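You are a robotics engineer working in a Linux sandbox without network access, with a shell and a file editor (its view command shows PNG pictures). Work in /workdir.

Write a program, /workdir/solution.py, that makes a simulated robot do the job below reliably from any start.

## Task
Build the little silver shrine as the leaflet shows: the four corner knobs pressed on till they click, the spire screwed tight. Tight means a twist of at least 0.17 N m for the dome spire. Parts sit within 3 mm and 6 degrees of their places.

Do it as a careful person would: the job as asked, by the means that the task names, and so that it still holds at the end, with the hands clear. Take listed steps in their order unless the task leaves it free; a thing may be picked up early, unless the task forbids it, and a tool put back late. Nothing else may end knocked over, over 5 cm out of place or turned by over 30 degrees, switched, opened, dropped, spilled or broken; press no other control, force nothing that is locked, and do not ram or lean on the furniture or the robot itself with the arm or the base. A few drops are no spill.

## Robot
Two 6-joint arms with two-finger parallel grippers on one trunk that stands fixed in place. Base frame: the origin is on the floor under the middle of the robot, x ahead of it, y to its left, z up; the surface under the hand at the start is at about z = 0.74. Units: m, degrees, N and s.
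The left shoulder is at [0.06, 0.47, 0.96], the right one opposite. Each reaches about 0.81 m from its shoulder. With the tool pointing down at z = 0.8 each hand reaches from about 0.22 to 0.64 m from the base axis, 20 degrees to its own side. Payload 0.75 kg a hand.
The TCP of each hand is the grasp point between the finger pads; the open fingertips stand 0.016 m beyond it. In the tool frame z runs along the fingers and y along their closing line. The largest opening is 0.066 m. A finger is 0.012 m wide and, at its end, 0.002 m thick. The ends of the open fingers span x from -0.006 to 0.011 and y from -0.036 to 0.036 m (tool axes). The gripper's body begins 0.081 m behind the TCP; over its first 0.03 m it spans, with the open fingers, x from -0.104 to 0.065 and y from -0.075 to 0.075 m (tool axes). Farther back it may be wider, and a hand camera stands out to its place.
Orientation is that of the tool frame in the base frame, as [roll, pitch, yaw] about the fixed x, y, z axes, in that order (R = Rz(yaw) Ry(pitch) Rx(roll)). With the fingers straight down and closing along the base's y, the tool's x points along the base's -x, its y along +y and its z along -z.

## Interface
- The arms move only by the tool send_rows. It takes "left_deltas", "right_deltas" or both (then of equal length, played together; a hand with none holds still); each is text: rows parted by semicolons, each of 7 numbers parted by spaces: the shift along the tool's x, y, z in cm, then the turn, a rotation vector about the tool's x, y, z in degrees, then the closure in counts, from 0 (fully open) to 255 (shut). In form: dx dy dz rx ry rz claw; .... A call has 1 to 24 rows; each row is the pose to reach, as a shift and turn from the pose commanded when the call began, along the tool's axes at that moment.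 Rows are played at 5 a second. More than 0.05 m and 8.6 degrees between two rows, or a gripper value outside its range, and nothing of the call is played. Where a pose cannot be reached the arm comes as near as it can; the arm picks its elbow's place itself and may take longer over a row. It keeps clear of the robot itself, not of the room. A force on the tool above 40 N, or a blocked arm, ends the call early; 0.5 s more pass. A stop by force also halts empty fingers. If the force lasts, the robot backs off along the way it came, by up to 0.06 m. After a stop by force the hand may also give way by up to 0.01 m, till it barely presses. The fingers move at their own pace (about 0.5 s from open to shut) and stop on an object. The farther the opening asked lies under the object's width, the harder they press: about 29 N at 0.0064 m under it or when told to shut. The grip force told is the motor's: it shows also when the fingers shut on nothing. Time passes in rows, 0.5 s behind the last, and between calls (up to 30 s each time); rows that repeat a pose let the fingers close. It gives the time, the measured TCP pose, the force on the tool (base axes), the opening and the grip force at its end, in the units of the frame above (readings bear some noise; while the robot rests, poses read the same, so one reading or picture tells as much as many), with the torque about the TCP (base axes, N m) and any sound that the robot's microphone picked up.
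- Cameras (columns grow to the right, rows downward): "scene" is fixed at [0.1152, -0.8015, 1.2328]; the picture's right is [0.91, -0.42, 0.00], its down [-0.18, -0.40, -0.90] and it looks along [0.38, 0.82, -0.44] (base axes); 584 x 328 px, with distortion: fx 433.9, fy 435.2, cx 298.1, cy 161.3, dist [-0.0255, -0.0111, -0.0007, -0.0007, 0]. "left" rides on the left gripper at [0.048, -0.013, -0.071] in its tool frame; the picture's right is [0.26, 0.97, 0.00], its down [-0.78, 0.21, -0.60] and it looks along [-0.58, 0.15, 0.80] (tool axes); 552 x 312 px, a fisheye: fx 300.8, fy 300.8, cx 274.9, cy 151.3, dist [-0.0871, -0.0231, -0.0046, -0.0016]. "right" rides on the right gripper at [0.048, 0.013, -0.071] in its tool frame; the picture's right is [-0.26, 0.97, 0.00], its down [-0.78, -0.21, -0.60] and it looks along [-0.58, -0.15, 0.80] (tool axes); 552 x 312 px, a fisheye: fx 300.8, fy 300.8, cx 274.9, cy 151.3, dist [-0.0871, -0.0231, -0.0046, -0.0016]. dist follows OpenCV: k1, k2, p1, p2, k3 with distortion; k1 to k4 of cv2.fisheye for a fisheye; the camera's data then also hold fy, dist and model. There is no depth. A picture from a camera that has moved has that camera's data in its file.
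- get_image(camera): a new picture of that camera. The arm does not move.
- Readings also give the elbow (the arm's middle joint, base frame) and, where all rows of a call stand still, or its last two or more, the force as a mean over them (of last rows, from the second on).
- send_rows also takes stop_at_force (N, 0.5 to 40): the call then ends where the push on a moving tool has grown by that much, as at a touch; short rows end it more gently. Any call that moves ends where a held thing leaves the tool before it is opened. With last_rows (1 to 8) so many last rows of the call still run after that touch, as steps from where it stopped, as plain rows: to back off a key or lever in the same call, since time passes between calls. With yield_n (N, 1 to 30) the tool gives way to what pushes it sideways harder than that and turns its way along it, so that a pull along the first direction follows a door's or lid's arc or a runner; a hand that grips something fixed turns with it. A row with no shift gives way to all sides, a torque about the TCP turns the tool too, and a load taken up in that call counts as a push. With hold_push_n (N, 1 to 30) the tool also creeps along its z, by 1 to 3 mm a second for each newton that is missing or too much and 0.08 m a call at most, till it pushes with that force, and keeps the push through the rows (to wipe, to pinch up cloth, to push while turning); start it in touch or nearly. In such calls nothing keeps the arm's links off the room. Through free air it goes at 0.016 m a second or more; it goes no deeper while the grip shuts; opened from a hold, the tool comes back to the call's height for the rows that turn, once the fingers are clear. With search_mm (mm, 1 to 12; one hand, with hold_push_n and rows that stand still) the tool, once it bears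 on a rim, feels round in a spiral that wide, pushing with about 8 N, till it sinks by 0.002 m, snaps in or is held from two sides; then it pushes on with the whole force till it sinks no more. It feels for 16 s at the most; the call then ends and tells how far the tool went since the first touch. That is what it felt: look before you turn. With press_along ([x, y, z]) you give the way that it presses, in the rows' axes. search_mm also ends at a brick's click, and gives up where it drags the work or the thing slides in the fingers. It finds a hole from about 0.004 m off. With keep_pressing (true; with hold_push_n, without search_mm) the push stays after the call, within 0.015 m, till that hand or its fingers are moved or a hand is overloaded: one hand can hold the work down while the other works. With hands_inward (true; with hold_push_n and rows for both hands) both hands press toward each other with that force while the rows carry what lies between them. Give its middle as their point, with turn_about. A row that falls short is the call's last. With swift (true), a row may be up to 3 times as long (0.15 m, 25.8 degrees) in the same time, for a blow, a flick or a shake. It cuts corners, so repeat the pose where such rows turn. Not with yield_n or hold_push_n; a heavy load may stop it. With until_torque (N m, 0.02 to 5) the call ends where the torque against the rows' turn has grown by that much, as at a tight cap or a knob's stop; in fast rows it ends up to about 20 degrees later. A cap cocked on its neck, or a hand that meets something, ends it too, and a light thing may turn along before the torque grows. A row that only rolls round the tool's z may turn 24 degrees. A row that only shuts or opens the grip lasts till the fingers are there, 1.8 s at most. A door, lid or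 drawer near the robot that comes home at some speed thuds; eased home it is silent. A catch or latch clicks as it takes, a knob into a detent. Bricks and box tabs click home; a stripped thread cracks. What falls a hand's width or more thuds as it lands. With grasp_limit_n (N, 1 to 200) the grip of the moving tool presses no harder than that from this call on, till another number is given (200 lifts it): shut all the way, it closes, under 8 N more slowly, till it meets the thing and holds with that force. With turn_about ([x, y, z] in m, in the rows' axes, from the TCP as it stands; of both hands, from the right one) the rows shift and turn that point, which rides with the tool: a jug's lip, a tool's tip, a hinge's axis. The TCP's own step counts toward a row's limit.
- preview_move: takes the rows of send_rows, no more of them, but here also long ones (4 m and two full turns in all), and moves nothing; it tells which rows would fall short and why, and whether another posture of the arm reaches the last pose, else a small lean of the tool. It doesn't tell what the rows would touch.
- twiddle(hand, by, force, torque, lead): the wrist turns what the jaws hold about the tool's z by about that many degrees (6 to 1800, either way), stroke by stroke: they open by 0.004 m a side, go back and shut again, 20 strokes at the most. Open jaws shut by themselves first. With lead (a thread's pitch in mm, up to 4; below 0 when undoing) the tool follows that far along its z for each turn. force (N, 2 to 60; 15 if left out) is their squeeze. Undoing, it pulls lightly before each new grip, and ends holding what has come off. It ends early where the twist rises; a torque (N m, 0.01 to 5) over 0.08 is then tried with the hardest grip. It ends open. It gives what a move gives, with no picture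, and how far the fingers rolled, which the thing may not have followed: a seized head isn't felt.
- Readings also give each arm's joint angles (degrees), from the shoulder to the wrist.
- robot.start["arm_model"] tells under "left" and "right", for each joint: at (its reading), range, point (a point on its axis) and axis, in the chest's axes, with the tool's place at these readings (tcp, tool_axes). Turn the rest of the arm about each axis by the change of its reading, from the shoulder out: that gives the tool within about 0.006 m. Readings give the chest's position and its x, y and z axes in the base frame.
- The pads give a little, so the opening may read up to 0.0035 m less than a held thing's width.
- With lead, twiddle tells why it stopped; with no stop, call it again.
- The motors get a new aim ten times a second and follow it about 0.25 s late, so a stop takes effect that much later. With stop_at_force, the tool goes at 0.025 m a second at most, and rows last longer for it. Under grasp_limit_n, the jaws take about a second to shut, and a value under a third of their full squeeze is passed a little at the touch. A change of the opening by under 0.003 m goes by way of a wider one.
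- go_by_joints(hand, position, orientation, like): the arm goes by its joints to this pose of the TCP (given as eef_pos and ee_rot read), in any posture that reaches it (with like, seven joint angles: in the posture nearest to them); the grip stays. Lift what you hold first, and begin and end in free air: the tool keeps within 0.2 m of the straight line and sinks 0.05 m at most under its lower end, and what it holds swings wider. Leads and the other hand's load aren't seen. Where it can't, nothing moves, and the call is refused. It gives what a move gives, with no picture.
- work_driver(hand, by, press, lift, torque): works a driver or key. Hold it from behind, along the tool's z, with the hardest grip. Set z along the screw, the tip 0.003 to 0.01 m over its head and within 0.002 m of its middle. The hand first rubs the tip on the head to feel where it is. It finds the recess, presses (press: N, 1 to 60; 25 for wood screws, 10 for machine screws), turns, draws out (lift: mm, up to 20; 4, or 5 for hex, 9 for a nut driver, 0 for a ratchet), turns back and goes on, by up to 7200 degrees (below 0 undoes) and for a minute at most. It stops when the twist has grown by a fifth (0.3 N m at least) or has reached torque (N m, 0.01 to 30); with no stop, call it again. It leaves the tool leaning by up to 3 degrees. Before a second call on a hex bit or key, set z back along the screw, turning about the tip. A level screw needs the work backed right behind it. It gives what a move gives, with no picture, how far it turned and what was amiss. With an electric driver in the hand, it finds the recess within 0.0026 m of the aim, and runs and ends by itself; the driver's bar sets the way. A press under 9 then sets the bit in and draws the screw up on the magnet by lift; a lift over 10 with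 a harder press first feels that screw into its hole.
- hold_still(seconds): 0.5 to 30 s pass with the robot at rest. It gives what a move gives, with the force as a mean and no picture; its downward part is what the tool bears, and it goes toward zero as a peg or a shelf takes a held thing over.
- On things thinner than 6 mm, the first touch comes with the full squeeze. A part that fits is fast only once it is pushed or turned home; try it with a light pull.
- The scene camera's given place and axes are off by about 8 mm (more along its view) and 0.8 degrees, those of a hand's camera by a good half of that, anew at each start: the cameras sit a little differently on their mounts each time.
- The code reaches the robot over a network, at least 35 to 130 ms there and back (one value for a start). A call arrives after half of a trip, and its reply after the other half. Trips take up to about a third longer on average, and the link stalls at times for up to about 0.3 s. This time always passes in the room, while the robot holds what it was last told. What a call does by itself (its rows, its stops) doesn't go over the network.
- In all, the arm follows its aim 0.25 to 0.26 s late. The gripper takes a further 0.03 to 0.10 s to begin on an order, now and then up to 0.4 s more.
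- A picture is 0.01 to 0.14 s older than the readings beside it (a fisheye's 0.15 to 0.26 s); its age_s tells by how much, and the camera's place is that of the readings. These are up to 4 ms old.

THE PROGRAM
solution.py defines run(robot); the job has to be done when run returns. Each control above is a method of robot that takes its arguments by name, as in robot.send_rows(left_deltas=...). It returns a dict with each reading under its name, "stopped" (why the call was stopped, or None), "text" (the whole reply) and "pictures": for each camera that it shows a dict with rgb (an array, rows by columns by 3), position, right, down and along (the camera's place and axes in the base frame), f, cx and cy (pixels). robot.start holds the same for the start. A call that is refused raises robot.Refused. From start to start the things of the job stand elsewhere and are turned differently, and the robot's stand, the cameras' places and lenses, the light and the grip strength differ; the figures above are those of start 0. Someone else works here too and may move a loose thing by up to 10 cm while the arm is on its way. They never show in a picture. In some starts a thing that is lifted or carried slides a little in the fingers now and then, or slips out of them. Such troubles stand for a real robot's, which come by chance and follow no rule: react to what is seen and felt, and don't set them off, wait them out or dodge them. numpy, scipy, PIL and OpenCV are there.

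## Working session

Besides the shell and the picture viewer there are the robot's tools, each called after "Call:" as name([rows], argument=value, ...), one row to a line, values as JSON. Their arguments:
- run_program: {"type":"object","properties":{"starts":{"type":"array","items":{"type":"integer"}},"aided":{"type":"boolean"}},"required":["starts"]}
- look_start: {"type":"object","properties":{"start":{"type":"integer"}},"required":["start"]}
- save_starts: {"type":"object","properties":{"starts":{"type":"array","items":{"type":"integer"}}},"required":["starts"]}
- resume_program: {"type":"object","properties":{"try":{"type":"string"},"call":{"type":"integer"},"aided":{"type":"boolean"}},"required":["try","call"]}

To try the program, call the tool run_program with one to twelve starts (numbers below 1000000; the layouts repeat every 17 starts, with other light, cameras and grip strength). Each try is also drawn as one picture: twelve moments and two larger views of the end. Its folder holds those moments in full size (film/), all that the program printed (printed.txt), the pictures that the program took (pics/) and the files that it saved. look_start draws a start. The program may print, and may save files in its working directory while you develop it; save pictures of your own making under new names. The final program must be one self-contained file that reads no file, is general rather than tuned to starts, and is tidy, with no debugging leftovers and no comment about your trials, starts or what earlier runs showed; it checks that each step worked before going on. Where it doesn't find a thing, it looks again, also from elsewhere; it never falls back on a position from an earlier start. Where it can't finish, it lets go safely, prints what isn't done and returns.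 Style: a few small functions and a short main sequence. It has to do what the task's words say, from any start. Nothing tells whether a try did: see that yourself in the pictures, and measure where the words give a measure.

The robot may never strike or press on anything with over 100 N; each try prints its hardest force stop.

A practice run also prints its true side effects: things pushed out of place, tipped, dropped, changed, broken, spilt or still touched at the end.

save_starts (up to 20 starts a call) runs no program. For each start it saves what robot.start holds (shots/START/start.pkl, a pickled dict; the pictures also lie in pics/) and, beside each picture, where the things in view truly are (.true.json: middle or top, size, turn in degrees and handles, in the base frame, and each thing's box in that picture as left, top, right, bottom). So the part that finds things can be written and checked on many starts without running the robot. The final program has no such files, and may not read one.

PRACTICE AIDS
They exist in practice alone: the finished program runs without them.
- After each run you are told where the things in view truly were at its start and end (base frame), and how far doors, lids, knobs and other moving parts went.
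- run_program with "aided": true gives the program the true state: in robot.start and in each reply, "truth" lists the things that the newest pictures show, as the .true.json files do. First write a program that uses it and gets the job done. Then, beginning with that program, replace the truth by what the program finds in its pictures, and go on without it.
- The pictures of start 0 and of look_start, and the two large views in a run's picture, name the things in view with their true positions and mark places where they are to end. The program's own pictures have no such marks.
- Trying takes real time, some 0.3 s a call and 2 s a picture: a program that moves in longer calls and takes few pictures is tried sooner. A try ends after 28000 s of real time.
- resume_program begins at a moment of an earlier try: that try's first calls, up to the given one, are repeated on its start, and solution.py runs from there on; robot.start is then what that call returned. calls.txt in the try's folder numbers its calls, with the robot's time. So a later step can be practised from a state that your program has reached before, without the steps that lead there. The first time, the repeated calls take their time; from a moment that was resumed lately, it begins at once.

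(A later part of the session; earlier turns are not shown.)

Call:
run_program(starts=[64,67,74,86,73,82,87,88,92,99], aided=true)

```text
start 64: the program ran to its end; ended at 1337 s after 895 calls; force stops 0; side effects: none; picture: runs/024_start64/film.png
truly, at the start (base frame, m): shrine plinth middle [0.421, -0.166, 0.771], turned 86.0 degrees; lotus seat middle [0.434, -0.02, 0.762], turned 162.0 degrees; arched panel middle [0.515, -0.29, 0.796], turned -90.0 degrees; side railing middle [0.53, -0.385, 0.775], turned -90.0 degrees; side railing middle [0.54, -0.035, 0.775], turned -90.0 degrees; shrine pillar middle [0.325, -0.29, 0.81], turned -90.0 degrees; shrine pillar middle [0.325, -0.35, 0.81], turned -90.0 degrees; shrine pillar middle [0.395, -0.29, 0.81], turned -90.0 degrees; shrine pillar middle [0.395, -0.35, 0.81], turned -90.0 degrees; shrine roof middle [0.475, 0.085, 0.787], turned -90.0 degrees; fluted dome middle [0.347, 0.195, 0.765], turned 174.0 degrees; corner knob middle [0.236, -0.442, 0.753], turned 114.0 degrees; corner knob middle [0.545, -0.211, 0.765], turned -84.0 degrees; corner knob middle [0.297, -0.387, 0.765], turned 38.0 degrees; dome spire middle [0.369, 0.097, 0.777], turned 25.0 degrees; green work board middle [0.415, -0.15, 0.753], turned -90.0 degrees
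truly, at the end (base frame, m): shrine plinth middle [0.421, -0.165, 0.771], turned 86.0 degrees; lotus seat middle [0.416, -0.165, 0.786], turned 97.0 degrees; arched panel middle [0.373, -0.162, 0.82], turned -94.0 degrees; side railing middle [0.416, -0.115, 0.799], turned 176.0 degrees; side railing middle [0.409, -0.215, 0.799], turned -4.0 degrees; shrine pillar middle [0.379, -0.115, 0.834], turned -178.0 degrees; shrine pillar middle [0.371, -0.209, 0.834], turned -64.0 degrees; shrine pillar middle [0.453, -0.121, 0.834], turned 138.0 degrees; shrine pillar middle [0.445, -0.215, 0.834], turned 10.0 degrees; shrine roof middle [0.413, -0.165, 0.911], turned -95.0 degrees; fluted dome middle [0.413, -0.165, 0.915], turned 125.0 degrees; corner knob middle [0.371, -0.209, 0.895], turned 170.0 degrees; corner knob middle [0.445, -0.215, 0.895], turned 15.0 degrees; corner knob middle [0.379, -0.115, 0.895], turned 132.0 degrees; dome spire middle [0.413, -0.165, 0.959], turned -10.0 degrees; blue work t-shirt middle [0.599, 0.29, 0.79]
The shrine is built.
The spire bore a twist of 0.23 N m.
cpu 154 calls 895 t 1336.6

start 67: the program ran to its end; ended at 2950 s after 2032 calls; force stops 0; side effects: none; picture: runs/024_start67/film.png
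truly, at the start (base frame, m): shrine plinth middle [0.407, -0.162, 0.771], turned 136.0 degrees; lotus seat middle [0.298, -0.344, 0.759], turned 2.0 degrees; arched panel middle [0.565, -0.34, 0.796], turned -90.0 degrees; side railing middle [0.58, -0.435, 0.775], turned -90.0 degrees; side railing middle [0.59, -0.085, 0.775], turned -90.0 degrees; shrine pillar middle [0.375, -0.34, 0.81], turned -90.0 degrees; shrine pillar middle [0.375, -0.4, 0.81], turned -90.0 degrees; shrine pillar middle [0.445, -0.34, 0.81], turned -90.0 degrees; shrine pillar middle [0.445, -0.4, 0.81], turned -90.0 degrees; shrine roof middle [0.541, 0.027, 0.787], turned 15.0 degrees; fluted dome middle [0.411, -0.005, 0.771], turned -177.0 degrees; corner knob middle [0.295, -0.401, 0.753], turned 180.0 degrees; corner knob middle [0.521, -0.35, 0.765], turned -109.0 degrees; corner knob middle [0.528, -0.316, 0.765], turned -100.0 degrees; corner knob middle [0.535, -0.24, 0.765], turned -88.0 degrees; dome spire middle [0.291, 0.111, 0.765], turned -178.0 degrees
truly, at the end (base frame, m): shrine plinth middle [0.407, -0.161, 0.771], turned 135.0 degrees; arched panel middle [0.373, -0.196, 0.82], turned 135.0 degrees; side railing middle [0.436, -0.203, 0.799], turned -135.0 degrees; side railing middle [0.365, -0.133, 0.799], turned 45.0 degrees; shrine pillar middle [0.342, -0.16, 0.834], turned -126.0 degrees; shrine pillar middle [0.46, -0.175, 0.834], turned 61.0 degrees; shrine pillar middle [0.393, -0.108, 0.834], turned 175.0 degrees; shrine pillar middle [0.408, -0.227, 0.834], turned -1.0 degrees; shrine roof middle [0.401, -0.167, 0.911], turned -46.0 degrees; fluted dome middle [0.4, -0.167, 0.915], turned 112.0 degrees; corner knob middle [0.342, -0.16, 0.895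], turned -177.0 degrees; corner knob middle [0.46, -0.175, 0.895], turned 14.0 degrees; corner knob middle [0.393, -0.108, 0.895], turned 164.0 degrees; corner knob middle [0.408, -0.227, 0.895], turned 46.0 degrees; dome spire middle [0.401, -0.167, 0.959], turned -173.0 degrees; green work board middle [0.465, -0.2, 0.753], turned -90.0 degrees
The shrine is built.
The spire bore a twist of 0.25 N m.
cpu 230 calls 2032 t 2950.4

start 74: the program ran to its end; ended at 1485 s after 1013 calls; force stops 0; side effects: none; picture: runs/024_start74/film.png
truly, at the start (base frame, m): shrine plinth middle [0.538, -0.12, 0.771], turned -173.0 degrees; lotus seat middle [0.545, -0.337, 0.762], turned -175.0 degrees; arched panel middle [0.615, -0.29, 0.796], turned -90.0 degrees; side railing middle [0.63, -0.385, 0.775], turned -90.0 degrees; side railing middle [0.64, -0.035, 0.775], turned -90.0 degrees; shrine pillar middle [0.425, -0.29, 0.81], turned -90.0 degrees; shrine pillar middle [0.425, -0.35, 0.81], turned -90.0 degrees; shrine pillar middle [0.495, -0.29, 0.81], turned -90.0 degrees; shrine pillar middle [0.495, -0.35, 0.81], turned -90.0 degrees; shrine roof middle [0.575, 0.085, 0.787], turned -90.0 degrees; fluted dome middle [0.378, 0.065, 0.771], turned 0.0 degrees; corner knob middle [0.336, -0.276, 0.753], turned -101.0 degrees; corner knob middle [0.343, -0.23, 0.753], turned 53.0 degrees; corner knob middle [0.39, -0.38, 0.765], turned 4.0 degrees; corner knob middle [0.653, -0.29, 0.765], turned -117.0 degrees; dome spire middle [0.44, 0.045, 0.777], turned 32.0 degrees
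truly, at the end (base frame, m): shrine plinth middle [0.46, -0.173, 0.771], turned -174.0 degrees; lotus seat middle [0.46, -0.179, 0.786], turned -19.0 degrees; arched panel middle [0.465, -0.222, 0.82], turned 6.0 degrees; side railing middle [0.511, -0.177, 0.799], turned 96.0 degrees; side railing middle [0.411, -0.187, 0.799], turned 95.0 degrees; shrine pillar middle [0.411, -0.15, 0.834], turned -145.0 degrees; shrine pillar middle [0.512, -0.215, 0.834], turned 50.0 degrees; shrine pillar middle [0.418, -0.224, 0.834], turned -87.0 degrees; shrine pillar middle [0.504, -0.141, 0.834], turned 139.0 degrees; shrine roof middle [0.462, -0.182, 0.911], turned -175.0 degrees; fluted dome middle [0.462, -0.182, 0.915], turned -12.0 degrees; corner knob middle [0.512, -0.215, 0.895], turned -124.0 degrees; corner knob middle [0.418, -0.224, 0.895], turned -78.0 degrees; corner knob middle [0.504, -0.141, 0.895], turned -119.0 degrees; corner knob middle [0.411, -0.15, 0.895], turned -155.0 degrees; dome spire middle [0.462, -0.182, 0.959], turned -39.0 degrees
The shrine is built.
The spire bore a twist of 0.23 N m.
cpu 135 calls 1013 t 1485.0

start 86: the program ran to its end; ended at 1471 s after 945 calls; force stops 0; side effects: none; picture: runs/024_start86/film.png
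truly, at the start (base frame, m): shrine plinth middle [0.398, -0.226, 0.771], turned 165.0 degrees; lotus seat middle [0.316, 0.069, 0.762], turned 178.0 degrees; arched panel middle [0.515, -0.34, 0.796], turned -90.0 degrees; side railing middle [0.53, -0.435, 0.775], turned -90.0 degrees; side railing middle [0.54, -0.085, 0.775], turned -90.0 degrees; shrine pillar middle [0.325, -0.34, 0.81], turned -90.0 degrees; shrine pillar middle [0.325, -0.4, 0.81], turned -90.0 degrees; shrine pillar middle [0.395, -0.34, 0.81], turned -90.0 degrees; shrine pillar middle [0.395, -0.4, 0.81], turned -90.0 degrees; shrine roof middle [0.521, 0.039, 0.787], turned 4.0 degrees; fluted dome middle [0.394, -0.023, 0.771], turned -32.0 degrees; corner knob middle [0.27, -0.171, 0.765], turned 171.0 degrees; corner knob middle [0.541, -0.304, 0.765], turned -85.0 degrees; corner knob middle [0.435, -0.428, 0.765], turned 27.0 degrees; corner knob middle [0.59, -0.16, 0.753], turned 54.0 degrees; dome spire middle [0.328, 0.165, 0.75], turned -167.0 degrees
truly, at the end (base frame, m): shrine plinth middle [0.398, -0.226, 0.771], turned 165.0 degrees; lotus seat middle [0.397, -0.231, 0.786], turned 12.0 degrees; arched panel middle [0.386, -0.274, 0.82], turned 165.0 degrees; side railing middle [0.445, -0.248, 0.799], turned -105.0 degrees; side railing middle [0.347, -0.222, 0.799], turned 75.0 degrees; shrine pillar middle [0.36, -0.187, 0.834], turned -166.0 degrees; shrine pillar middle [0.451, -0.212, 0.834], turned 74.0 degrees; shrine pillar middle [0.341, -0.258, 0.834], turned -106.0 degrees; shrine pillar middle [0.431, -0.283, 0.834], turned 29.0 degrees; shrine roof middle [0.396, -0.235, 0.911], turned -16.0 degrees; fluted dome middle [0.396, -0.236, 0.915],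 turned -62.0 degrees; corner knob middle [0.36, -0.187, 0.895], turned 3.0 degrees; corner knob middle [0.451, -0.212, 0.895], turned 79.0 degrees; corner knob middle [0.431, -0.283, 0.895], turned 146.0 degrees; corner knob middle [0.341, -0.258, 0.895], turned 80.0 degrees; dome spire middle [0.396, -0.235, 0.959], turned -178.0 degrees
The shrine is built.
The spire bore a twist of 0.22 N m.
cpu 176 calls 945 t 1470.6

start 73: the program ran to its end; ended at 1556 s after 982 calls; force stops 0; side effects: none; picture: runs/024_start73/film.png
truly, at the start (base frame, m): shrine plinth middle [0.391, -0.183, 0.771], turned 2.0 degrees; lotus seat middle [0.582, -0.179, 0.759], turned 178.0 degrees; arched panel middle [0.515, -0.29, 0.796], turned -90.0 degrees; side railing middle [0.53, -0.385, 0.775], turned -90.0 degrees; side railing middle [0.54, -0.035, 0.775], turned -90.0 degrees; shrine pillar middle [0.325, -0.29, 0.81], turned -90.0 degrees; shrine pillar middle [0.325, -0.35, 0.81], turned -90.0 degrees; shrine pillar middle [0.395, -0.29, 0.81], turned -90.0 degrees; shrine pillar middle [0.395, -0.35, 0.81], turned -90.0 degrees; shrine roof middle [0.344, 0.192, 0.784], turned -52.0 degrees; fluted dome middle [0.316, 0.034, 0.771], turned 170.0 degrees; corner knob middle [0.265, -0.318, 0.765], turned -105.0 degrees; corner knob middle [0.592, -0.349, 0.748], turned 110.0 degrees; corner knob middle [0.263, -0.235, 0.765], turned 2.0 degrees; corner knob middle [0.325, -0.483, 0.753], turned 19.0 degrees; dome spire middle [0.278, -0.083, 0.777], turned 40.0 degrees
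truly, at the end (base frame, m): shrine plinth middle [0.391, -0.183, 0.771], turned 2.0 degrees; lotus seat middle [0.392, -0.178, 0.786], turned -60.0 degrees; arched panel middle [0.39, -0.134, 0.82], turned -178.0 degrees; side railing middle [0.341, -0.175, 0.799], turned -88.0 degrees; side railing middle [0.441, -0.172, 0.799], turned -88.0 degrees; shrine pillar middle [0.343, -0.138, 0.834], turned -148.0 degrees; shrine pillar middle [0.439, -0.21, 0.834], turned 16.0 degrees; shrine pillar middle [0.437, -0.136, 0.834], turned 77.0 degrees; shrine pillar middle [0.345, -0.213, 0.834], turned -59.0 degrees; shrine roof middle [0.392, -0.175, 0.911], turned -179.0 degrees; fluted dome middle [0.392, -0.175, 0.915], turned 156.0 degrees; corner knob middle [0.437, -0.136, 0.895], turned 3.0 degrees; corner knob middle [0.345, -0.213, 0.895], turned 120.0 degrees; corner knob middle [0.343, -0.138, 0.895], turned 77.0 degrees; corner knob middle [0.439, -0.21, 0.895], turned -118.0 degrees; dome spire middle [0.392, -0.175, 0.959], turned 26.0 degrees
The shrine is built.
The spire bore a twist of 0.25 N m.
cpu 252 calls 982 t 1556.0

start 82: the program ran to its end; ended at 1887 s after 1099 calls; force stops 0; side effects: none; picture: runs/024_start82/film.png
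truly, at the start (base frame, m): shrine plinth middle [0.48, -0.18, 0.771], turned -78.0 degrees; lotus seat middle [0.352, -0.253, 0.762], turned -54.0 degrees; arched panel middle [0.565, -0.34, 0.796], turned -90.0 degrees; side railing middle [0.58, -0.435, 0.775], turned -90.0 degrees; side railing middle [0.59, -0.085, 0.775], turned -90.0 degrees; shrine pillar middle [0.375, -0.34, 0.81], turned -90.0 degrees; shrine pillar middle [0.375, -0.4, 0.81], turned -90.0 degrees; shrine pillar middle [0.445, -0.34, 0.81], turned -90.0 degrees; shrine pillar middle [0.445, -0.4, 0.81], turned -90.0 degrees; shrine roof middle [0.525, 0.035, 0.787], turned -90.0 degrees; fluted dome middle [0.354, 0.155, 0.759], turned -136.0 degrees; corner knob middle [0.476, -0.358, 0.765], turned 79.0 degrees; corner knob middle [0.324, -0.403, 0.765], turned -18.0 degrees; corner knob middle [0.652, -0.344, 0.747], turned -4.0 degrees; corner knob middle [0.288, -0.43, 0.753], turned 131.0 degrees; dome spire middle [0.452, 0.191, 0.75], turned 33.0 degrees
truly, at the end (base frame, m): shrine plinth middle [0.48, -0.18, 0.771], turned -78.0 degrees; lotus seat middle [0.485, -0.179, 0.786], turned -101.0 degrees; side railing middle [0.499, -0.227, 0.799], turned -168.0 degrees; shrine pillar middle [0.462, -0.232, 0.834], turned -49.0 degrees; shrine pillar middle [0.516, -0.125, 0.834], turned 146.0 degrees; shrine pillar middle [0.534, -0.217, 0.834], turned 27.0 degrees; shrine pillar middle [0.443, -0.139, 0.834], turned -139.0 degrees; shrine roof middle [0.489, -0.179, 0.911], turned -80.0 degrees; fluted dome middle [0.489, -0.179, 0.915], turned -111.0 degrees; corner knob middle [0.534, -0.217, 0.895], turned -164.0 degrees; corner knob middle [0.443, -0.139, 0.895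], turned 98.0 degrees; dome spire middle [0.489, -0.179, 0.959], turned -63.0 degrees; green work board middle [0.465, -0.2, 0.753], turned -90.0 degrees
The shrine is built.
The spire bore a twist of 0.25 N m.
cpu 352 calls 1099 t 1887.2

start 87: the program ran to its end; ended at 1908 s after 1225 calls; force stops 0; side effects: none; picture: runs/024_start87/film.png
truly, at the start (base frame, m): shrine plinth middle [0.436, -0.15, 0.771], turned -90.0 degrees; lotus seat middle [0.318, -0.263, 0.762], turned 103.0 degrees; arched panel middle [0.565, -0.29, 0.796], turned -90.0 degrees; side railing middle [0.58, -0.385, 0.775], turned -90.0 degrees; side railing middle [0.59, -0.035, 0.775], turned -90.0 degrees; shrine pillar middle [0.375, -0.29, 0.81], turned -90.0 degrees; shrine pillar middle [0.375, -0.35, 0.81], turned -90.0 degrees; shrine pillar middle [0.445, -0.29, 0.81], turned -90.0 degrees; shrine pillar middle [0.445, -0.35, 0.81], turned -90.0 degrees; shrine roof middle [0.487, 0.021, 0.787], turned -31.0 degrees; fluted dome middle [0.328, 0.182, 0.767], turned 1.0 degrees; corner knob middle [0.334, -0.199, 0.765], turned -122.0 degrees; corner knob middle [0.496, -0.271, 0.765], turned -27.0 degrees; corner knob middle [0.638, -0.304, 0.753], turned 18.0 degrees; corner knob middle [0.375, -0.251, 0.765], turned 16.0 degrees; dome spire middle [0.439, 0.221, 0.75], turned 144.0 degrees
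truly, at the end (base frame, m): shrine plinth middle [0.436, -0.15, 0.771], turned -90.0 degrees; lotus seat middle [0.44, -0.15, 0.786], turned 103.0 degrees; side railing middle [0.445, -0.2, 0.799], turned 180.0 degrees; side railing middle [0.445, -0.1, 0.799], turned -180.0 degrees; shrine pillar middle [0.408, -0.103, 0.834], turned -164.0 degrees; shrine pillar middle [0.408, -0.196, 0.834], turned -75.0 degrees; shrine pillar middle [0.482, -0.103, 0.834], turned 150.0 degrees; shrine roof middle [0.445, -0.15, 0.911], turned -90.0 degrees; fluted dome middle [0.343, 0.253, 0.761], turned -84.0 degrees; corner knob middle [0.408, -0.103, 0.895], turned 27.0 degrees; corner knob middle [0.482, -0.103, 0.895], turned -132.0 degrees; corner knob middle [0.482, -0.197, 0.895], turned 137.0 degrees; corner knob middle [0.408, -0.196, 0.895], turned -15.0 degrees; dome spire middle [0.439, 0.221, 0.75], turned 144.0 degrees; green work board middle [0.465, -0.15, 0.753], turned -90.0 degrees
Trouble: the left arm was stopped: stopped in row 8 (left hand): the held thing left the tool; the commanded pose is now the measured one
Trouble: no dome was found within reach
Trouble: no dome was found within reach
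Trouble: no dome was found within reach
Trouble: no dome was found within reach
Trouble: no dome was found within reach
dev stop
cpu 237 calls 1225 t 1907.9

start 88: the program ran to its end; ended at 1441 s after 936 calls; force stops 0; side effects: none; picture: runs/024_start88/film.png
truly, at the start (base frame, m): shrine plinth middle [0.436, -0.15, 0.771], turned -90.0 degrees; lotus seat middle [0.523, -0.265, 0.762], turned 20.0 degrees; arched panel middle [0.565, -0.29, 0.796], turned -90.0 degrees; side railing middle [0.58, -0.385, 0.775], turned -90.0 degrees; side railing middle [0.59, -0.035, 0.775], turned -90.0 degrees; shrine pillar middle [0.375, -0.29, 0.81], turned -90.0 degrees; shrine pillar middle [0.375, -0.35, 0.81], turned -90.0 degrees; shrine pillar middle [0.445, -0.29, 0.81], turned -90.0 degrees; shrine pillar middle [0.445, -0.35, 0.81], turned -90.0 degrees; shrine roof middle [0.566, 0.075, 0.787], turned 78.0 degrees; fluted dome middle [0.295, 0.092, 0.768], turned 85.0 degrees; corner knob middle [0.322, -0.216, 0.765], turned 2.0 degrees; corner knob middle [0.333, -0.142, 0.765], turned -161.0 degrees; corner knob middle [0.386, -0.519, 0.753], turned -135.0 degrees; corner knob middle [0.641, -0.403, 0.753], turned -148.0 degrees; dome spire middle [0.486, -0.031, 0.777], turned -18.0 degrees
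truly, at the end (base frame, m): shrine plinth middle [0.436, -0.15, 0.771], turned -90.0 degrees; lotus seat middle [0.441, -0.15, 0.786], turned 81.0 degrees; side railing middle [0.445, -0.2, 0.799], turned -180.0 degrees; side railing middle [0.446, -0.1, 0.799], turned 180.0 degrees; shrine pillar middle [0.483, -0.103, 0.834], turned 134.0 degrees; shrine pillar middle [0.482, -0.197, 0.834], turned 15.0 degrees; shrine pillar middle [0.408, -0.197, 0.834], turned -64.0 degrees; shrine pillar middle [0.408, -0.102, 0.834], turned -152.0 degrees; shrine roof middle [0.445, -0.15, 0.911], turned 89.0 degrees; fluted dome middle [0.445, -0.149, 0.915], turned 174.0 degrees; corner knob middle [0.408, -0.102, 0.895], turned 136.0 degrees; corner knob middle [0.408, -0.197, 0.895], turned 81.0 degrees; corner knob middle [0.483, -0.103, 0.895], turned 114.0 degrees; corner knob middle [0.482, -0.197, 0.895], turned -23.0 degrees; dome spire middle [0.445, -0.15, 0.959], turned 129.0 degrees
The shrine is built.
The spire bore a twist of 0.26 N m.
cpu 134 calls 936 t 1440.9

start 92: the program ran to its end; ended at 1523 s after 973 calls; force stops 0; side effects: none; picture: runs/024_start92/film.png
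truly, at the start (base frame, m): shrine plinth middle [0.371, -0.235, 0.771], turned 12.0 degrees; lotus seat middle [0.336, -0.055, 0.762], turned -70.0 degrees; arched panel middle [0.565, -0.34, 0.796], turned -90.0 degrees; side railing middle [0.58, -0.435, 0.775], turned -90.0 degrees; side railing middle [0.59, -0.085, 0.775], turned -90.0 degrees; shrine pillar middle [0.375, -0.34, 0.81], turned -90.0 degrees; shrine pillar middle [0.375, -0.4, 0.81], turned -90.0 degrees; shrine pillar middle [0.445, -0.34, 0.81], turned -90.0 degrees; shrine pillar middle [0.445, -0.4, 0.81], turned -90.0 degrees; shrine roof middle [0.395, 0.147, 0.784], turned -41.0 degrees; fluted dome middle [0.569, -0.231, 0.771], turned 67.0 degrees; corner knob middle [0.47, -0.535, 0.753], turned -59.0 degrees; corner knob middle [0.285, -0.411, 0.748], turned -93.0 degrees; corner knob middle [0.502, -0.37, 0.765], turned -61.0 degrees; corner knob middle [0.509, -0.439, 0.765], turned -97.0 degrees; dome spire middle [0.336, 0.025, 0.777], turned -18.0 degrees
truly, at the end (base frame, m): shrine plinth middle [0.371, -0.235, 0.771], turned 11.0 degrees; arched panel middle [0.362, -0.187, 0.82], turned -168.0 degrees; side railing middle [0.321, -0.236, 0.799], turned -79.0 degrees; shrine pillar middle [0.33, -0.271, 0.834], turned -81.0 degrees; shrine pillar middle [0.408, -0.18, 0.834], turned 85.0 degrees; shrine pillar middle [0.316, -0.199, 0.834], turned -124.0 degrees; shrine roof middle [0.369, -0.226, 0.911], turned 10.0 degrees; fluted dome middle [0.369, -0.226, 0.915], turned 17.0 degrees; corner knob middle [0.316, -0.199, 0.895], turned 12.0 degrees; corner knob middle [0.33, -0.271, 0.895], turned 20.0 degrees; corner knob middle [0.408, -0.18, 0.895], turned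 174.0 degrees; corner knob middle [0.423, -0.253, 0.895], turned 30.0 degrees; dome spire middle [0.369, -0.226, 0.959], turned -54.0 degrees; green work board middle [0.465, -0.2, 0.753], turned -90.0 degrees
The shrine is built.
The spire bore a twist of 0.23 N m.
cpu 217 calls 973 t 1523.0

start 99: the program ran to its end; ended at 1803 s after 1052 calls; force stops 0; side effects: none; picture: runs/024_start99/film.png
truly, at the start (base frame, m): shrine plinth middle [0.48, -0.18, 0.771], turned -78.0 degrees; lotus seat middle [0.352, -0.253, 0.762], turned -54.0 degrees; arched panel middle [0.565, -0.34, 0.796], turned -90.0 degrees; side railing middle [0.58, -0.435, 0.775], turned -90.0 degrees; side railing middle [0.59, -0.085, 0.775], turned -90.0 degrees; shrine pillar middle [0.375, -0.34, 0.81], turned -90.0 degrees; shrine pillar middle [0.375, -0.4, 0.81], turned -90.0 degrees; shrine pillar middle [0.445, -0.34, 0.81], turned -90.0 degrees; shrine pillar middle [0.445, -0.4, 0.81], turned -90.0 degrees; shrine roof middle [0.525, 0.035, 0.787], turned -90.0 degrees; fluted dome middle [0.354, 0.155, 0.759], turned -136.0 degrees; corner knob middle [0.476, -0.358, 0.765], turned 79.0 degrees; corner knob middle [0.324, -0.403, 0.765], turned -18.0 degrees; corner knob middle [0.652, -0.344, 0.747], turned -4.0 degrees; corner knob middle [0.288, -0.43, 0.753], turned 131.0 degrees; dome spire middle [0.452, 0.191, 0.75], turned 33.0 degrees
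truly, at the end (base frame, m): shrine plinth middle [0.48, -0.18, 0.771], turned -78.0 degrees; lotus seat middle [0.485, -0.179, 0.786], turned -102.0 degrees; side railing middle [0.479, -0.129, 0.799], turned -168.0 degrees; shrine pillar middle [0.462, -0.231, 0.834], turned -49.0 degrees; shrine pillar middle [0.516, -0.124, 0.834], turned 144.0 degrees; shrine pillar middle [0.444, -0.139, 0.834], turned -139.0 degrees; shrine roof middle [0.489, -0.179, 0.911], turned -79.0 degrees; fluted dome middle [0.488, -0.179, 0.915], turned -104.0 degrees; corner knob middle [0.516, -0.124, 0.895], turned -135.0 degrees; corner knob middle [0.462, -0.231, 0.895], turned 117.0 degrees; corner knob middle [0.444, -0.139, 0.895], turned 114.0 degrees; dome spire middle [0.489, -0.179, 0.959], turned -50.0 degrees; green work board middle [0.465, -0.2, 0.753], turned -90.0 degrees
The shrine is built.
The spire bore a twist of 0.23 N m.
cpu 351 calls 1052 t 1802.9
```

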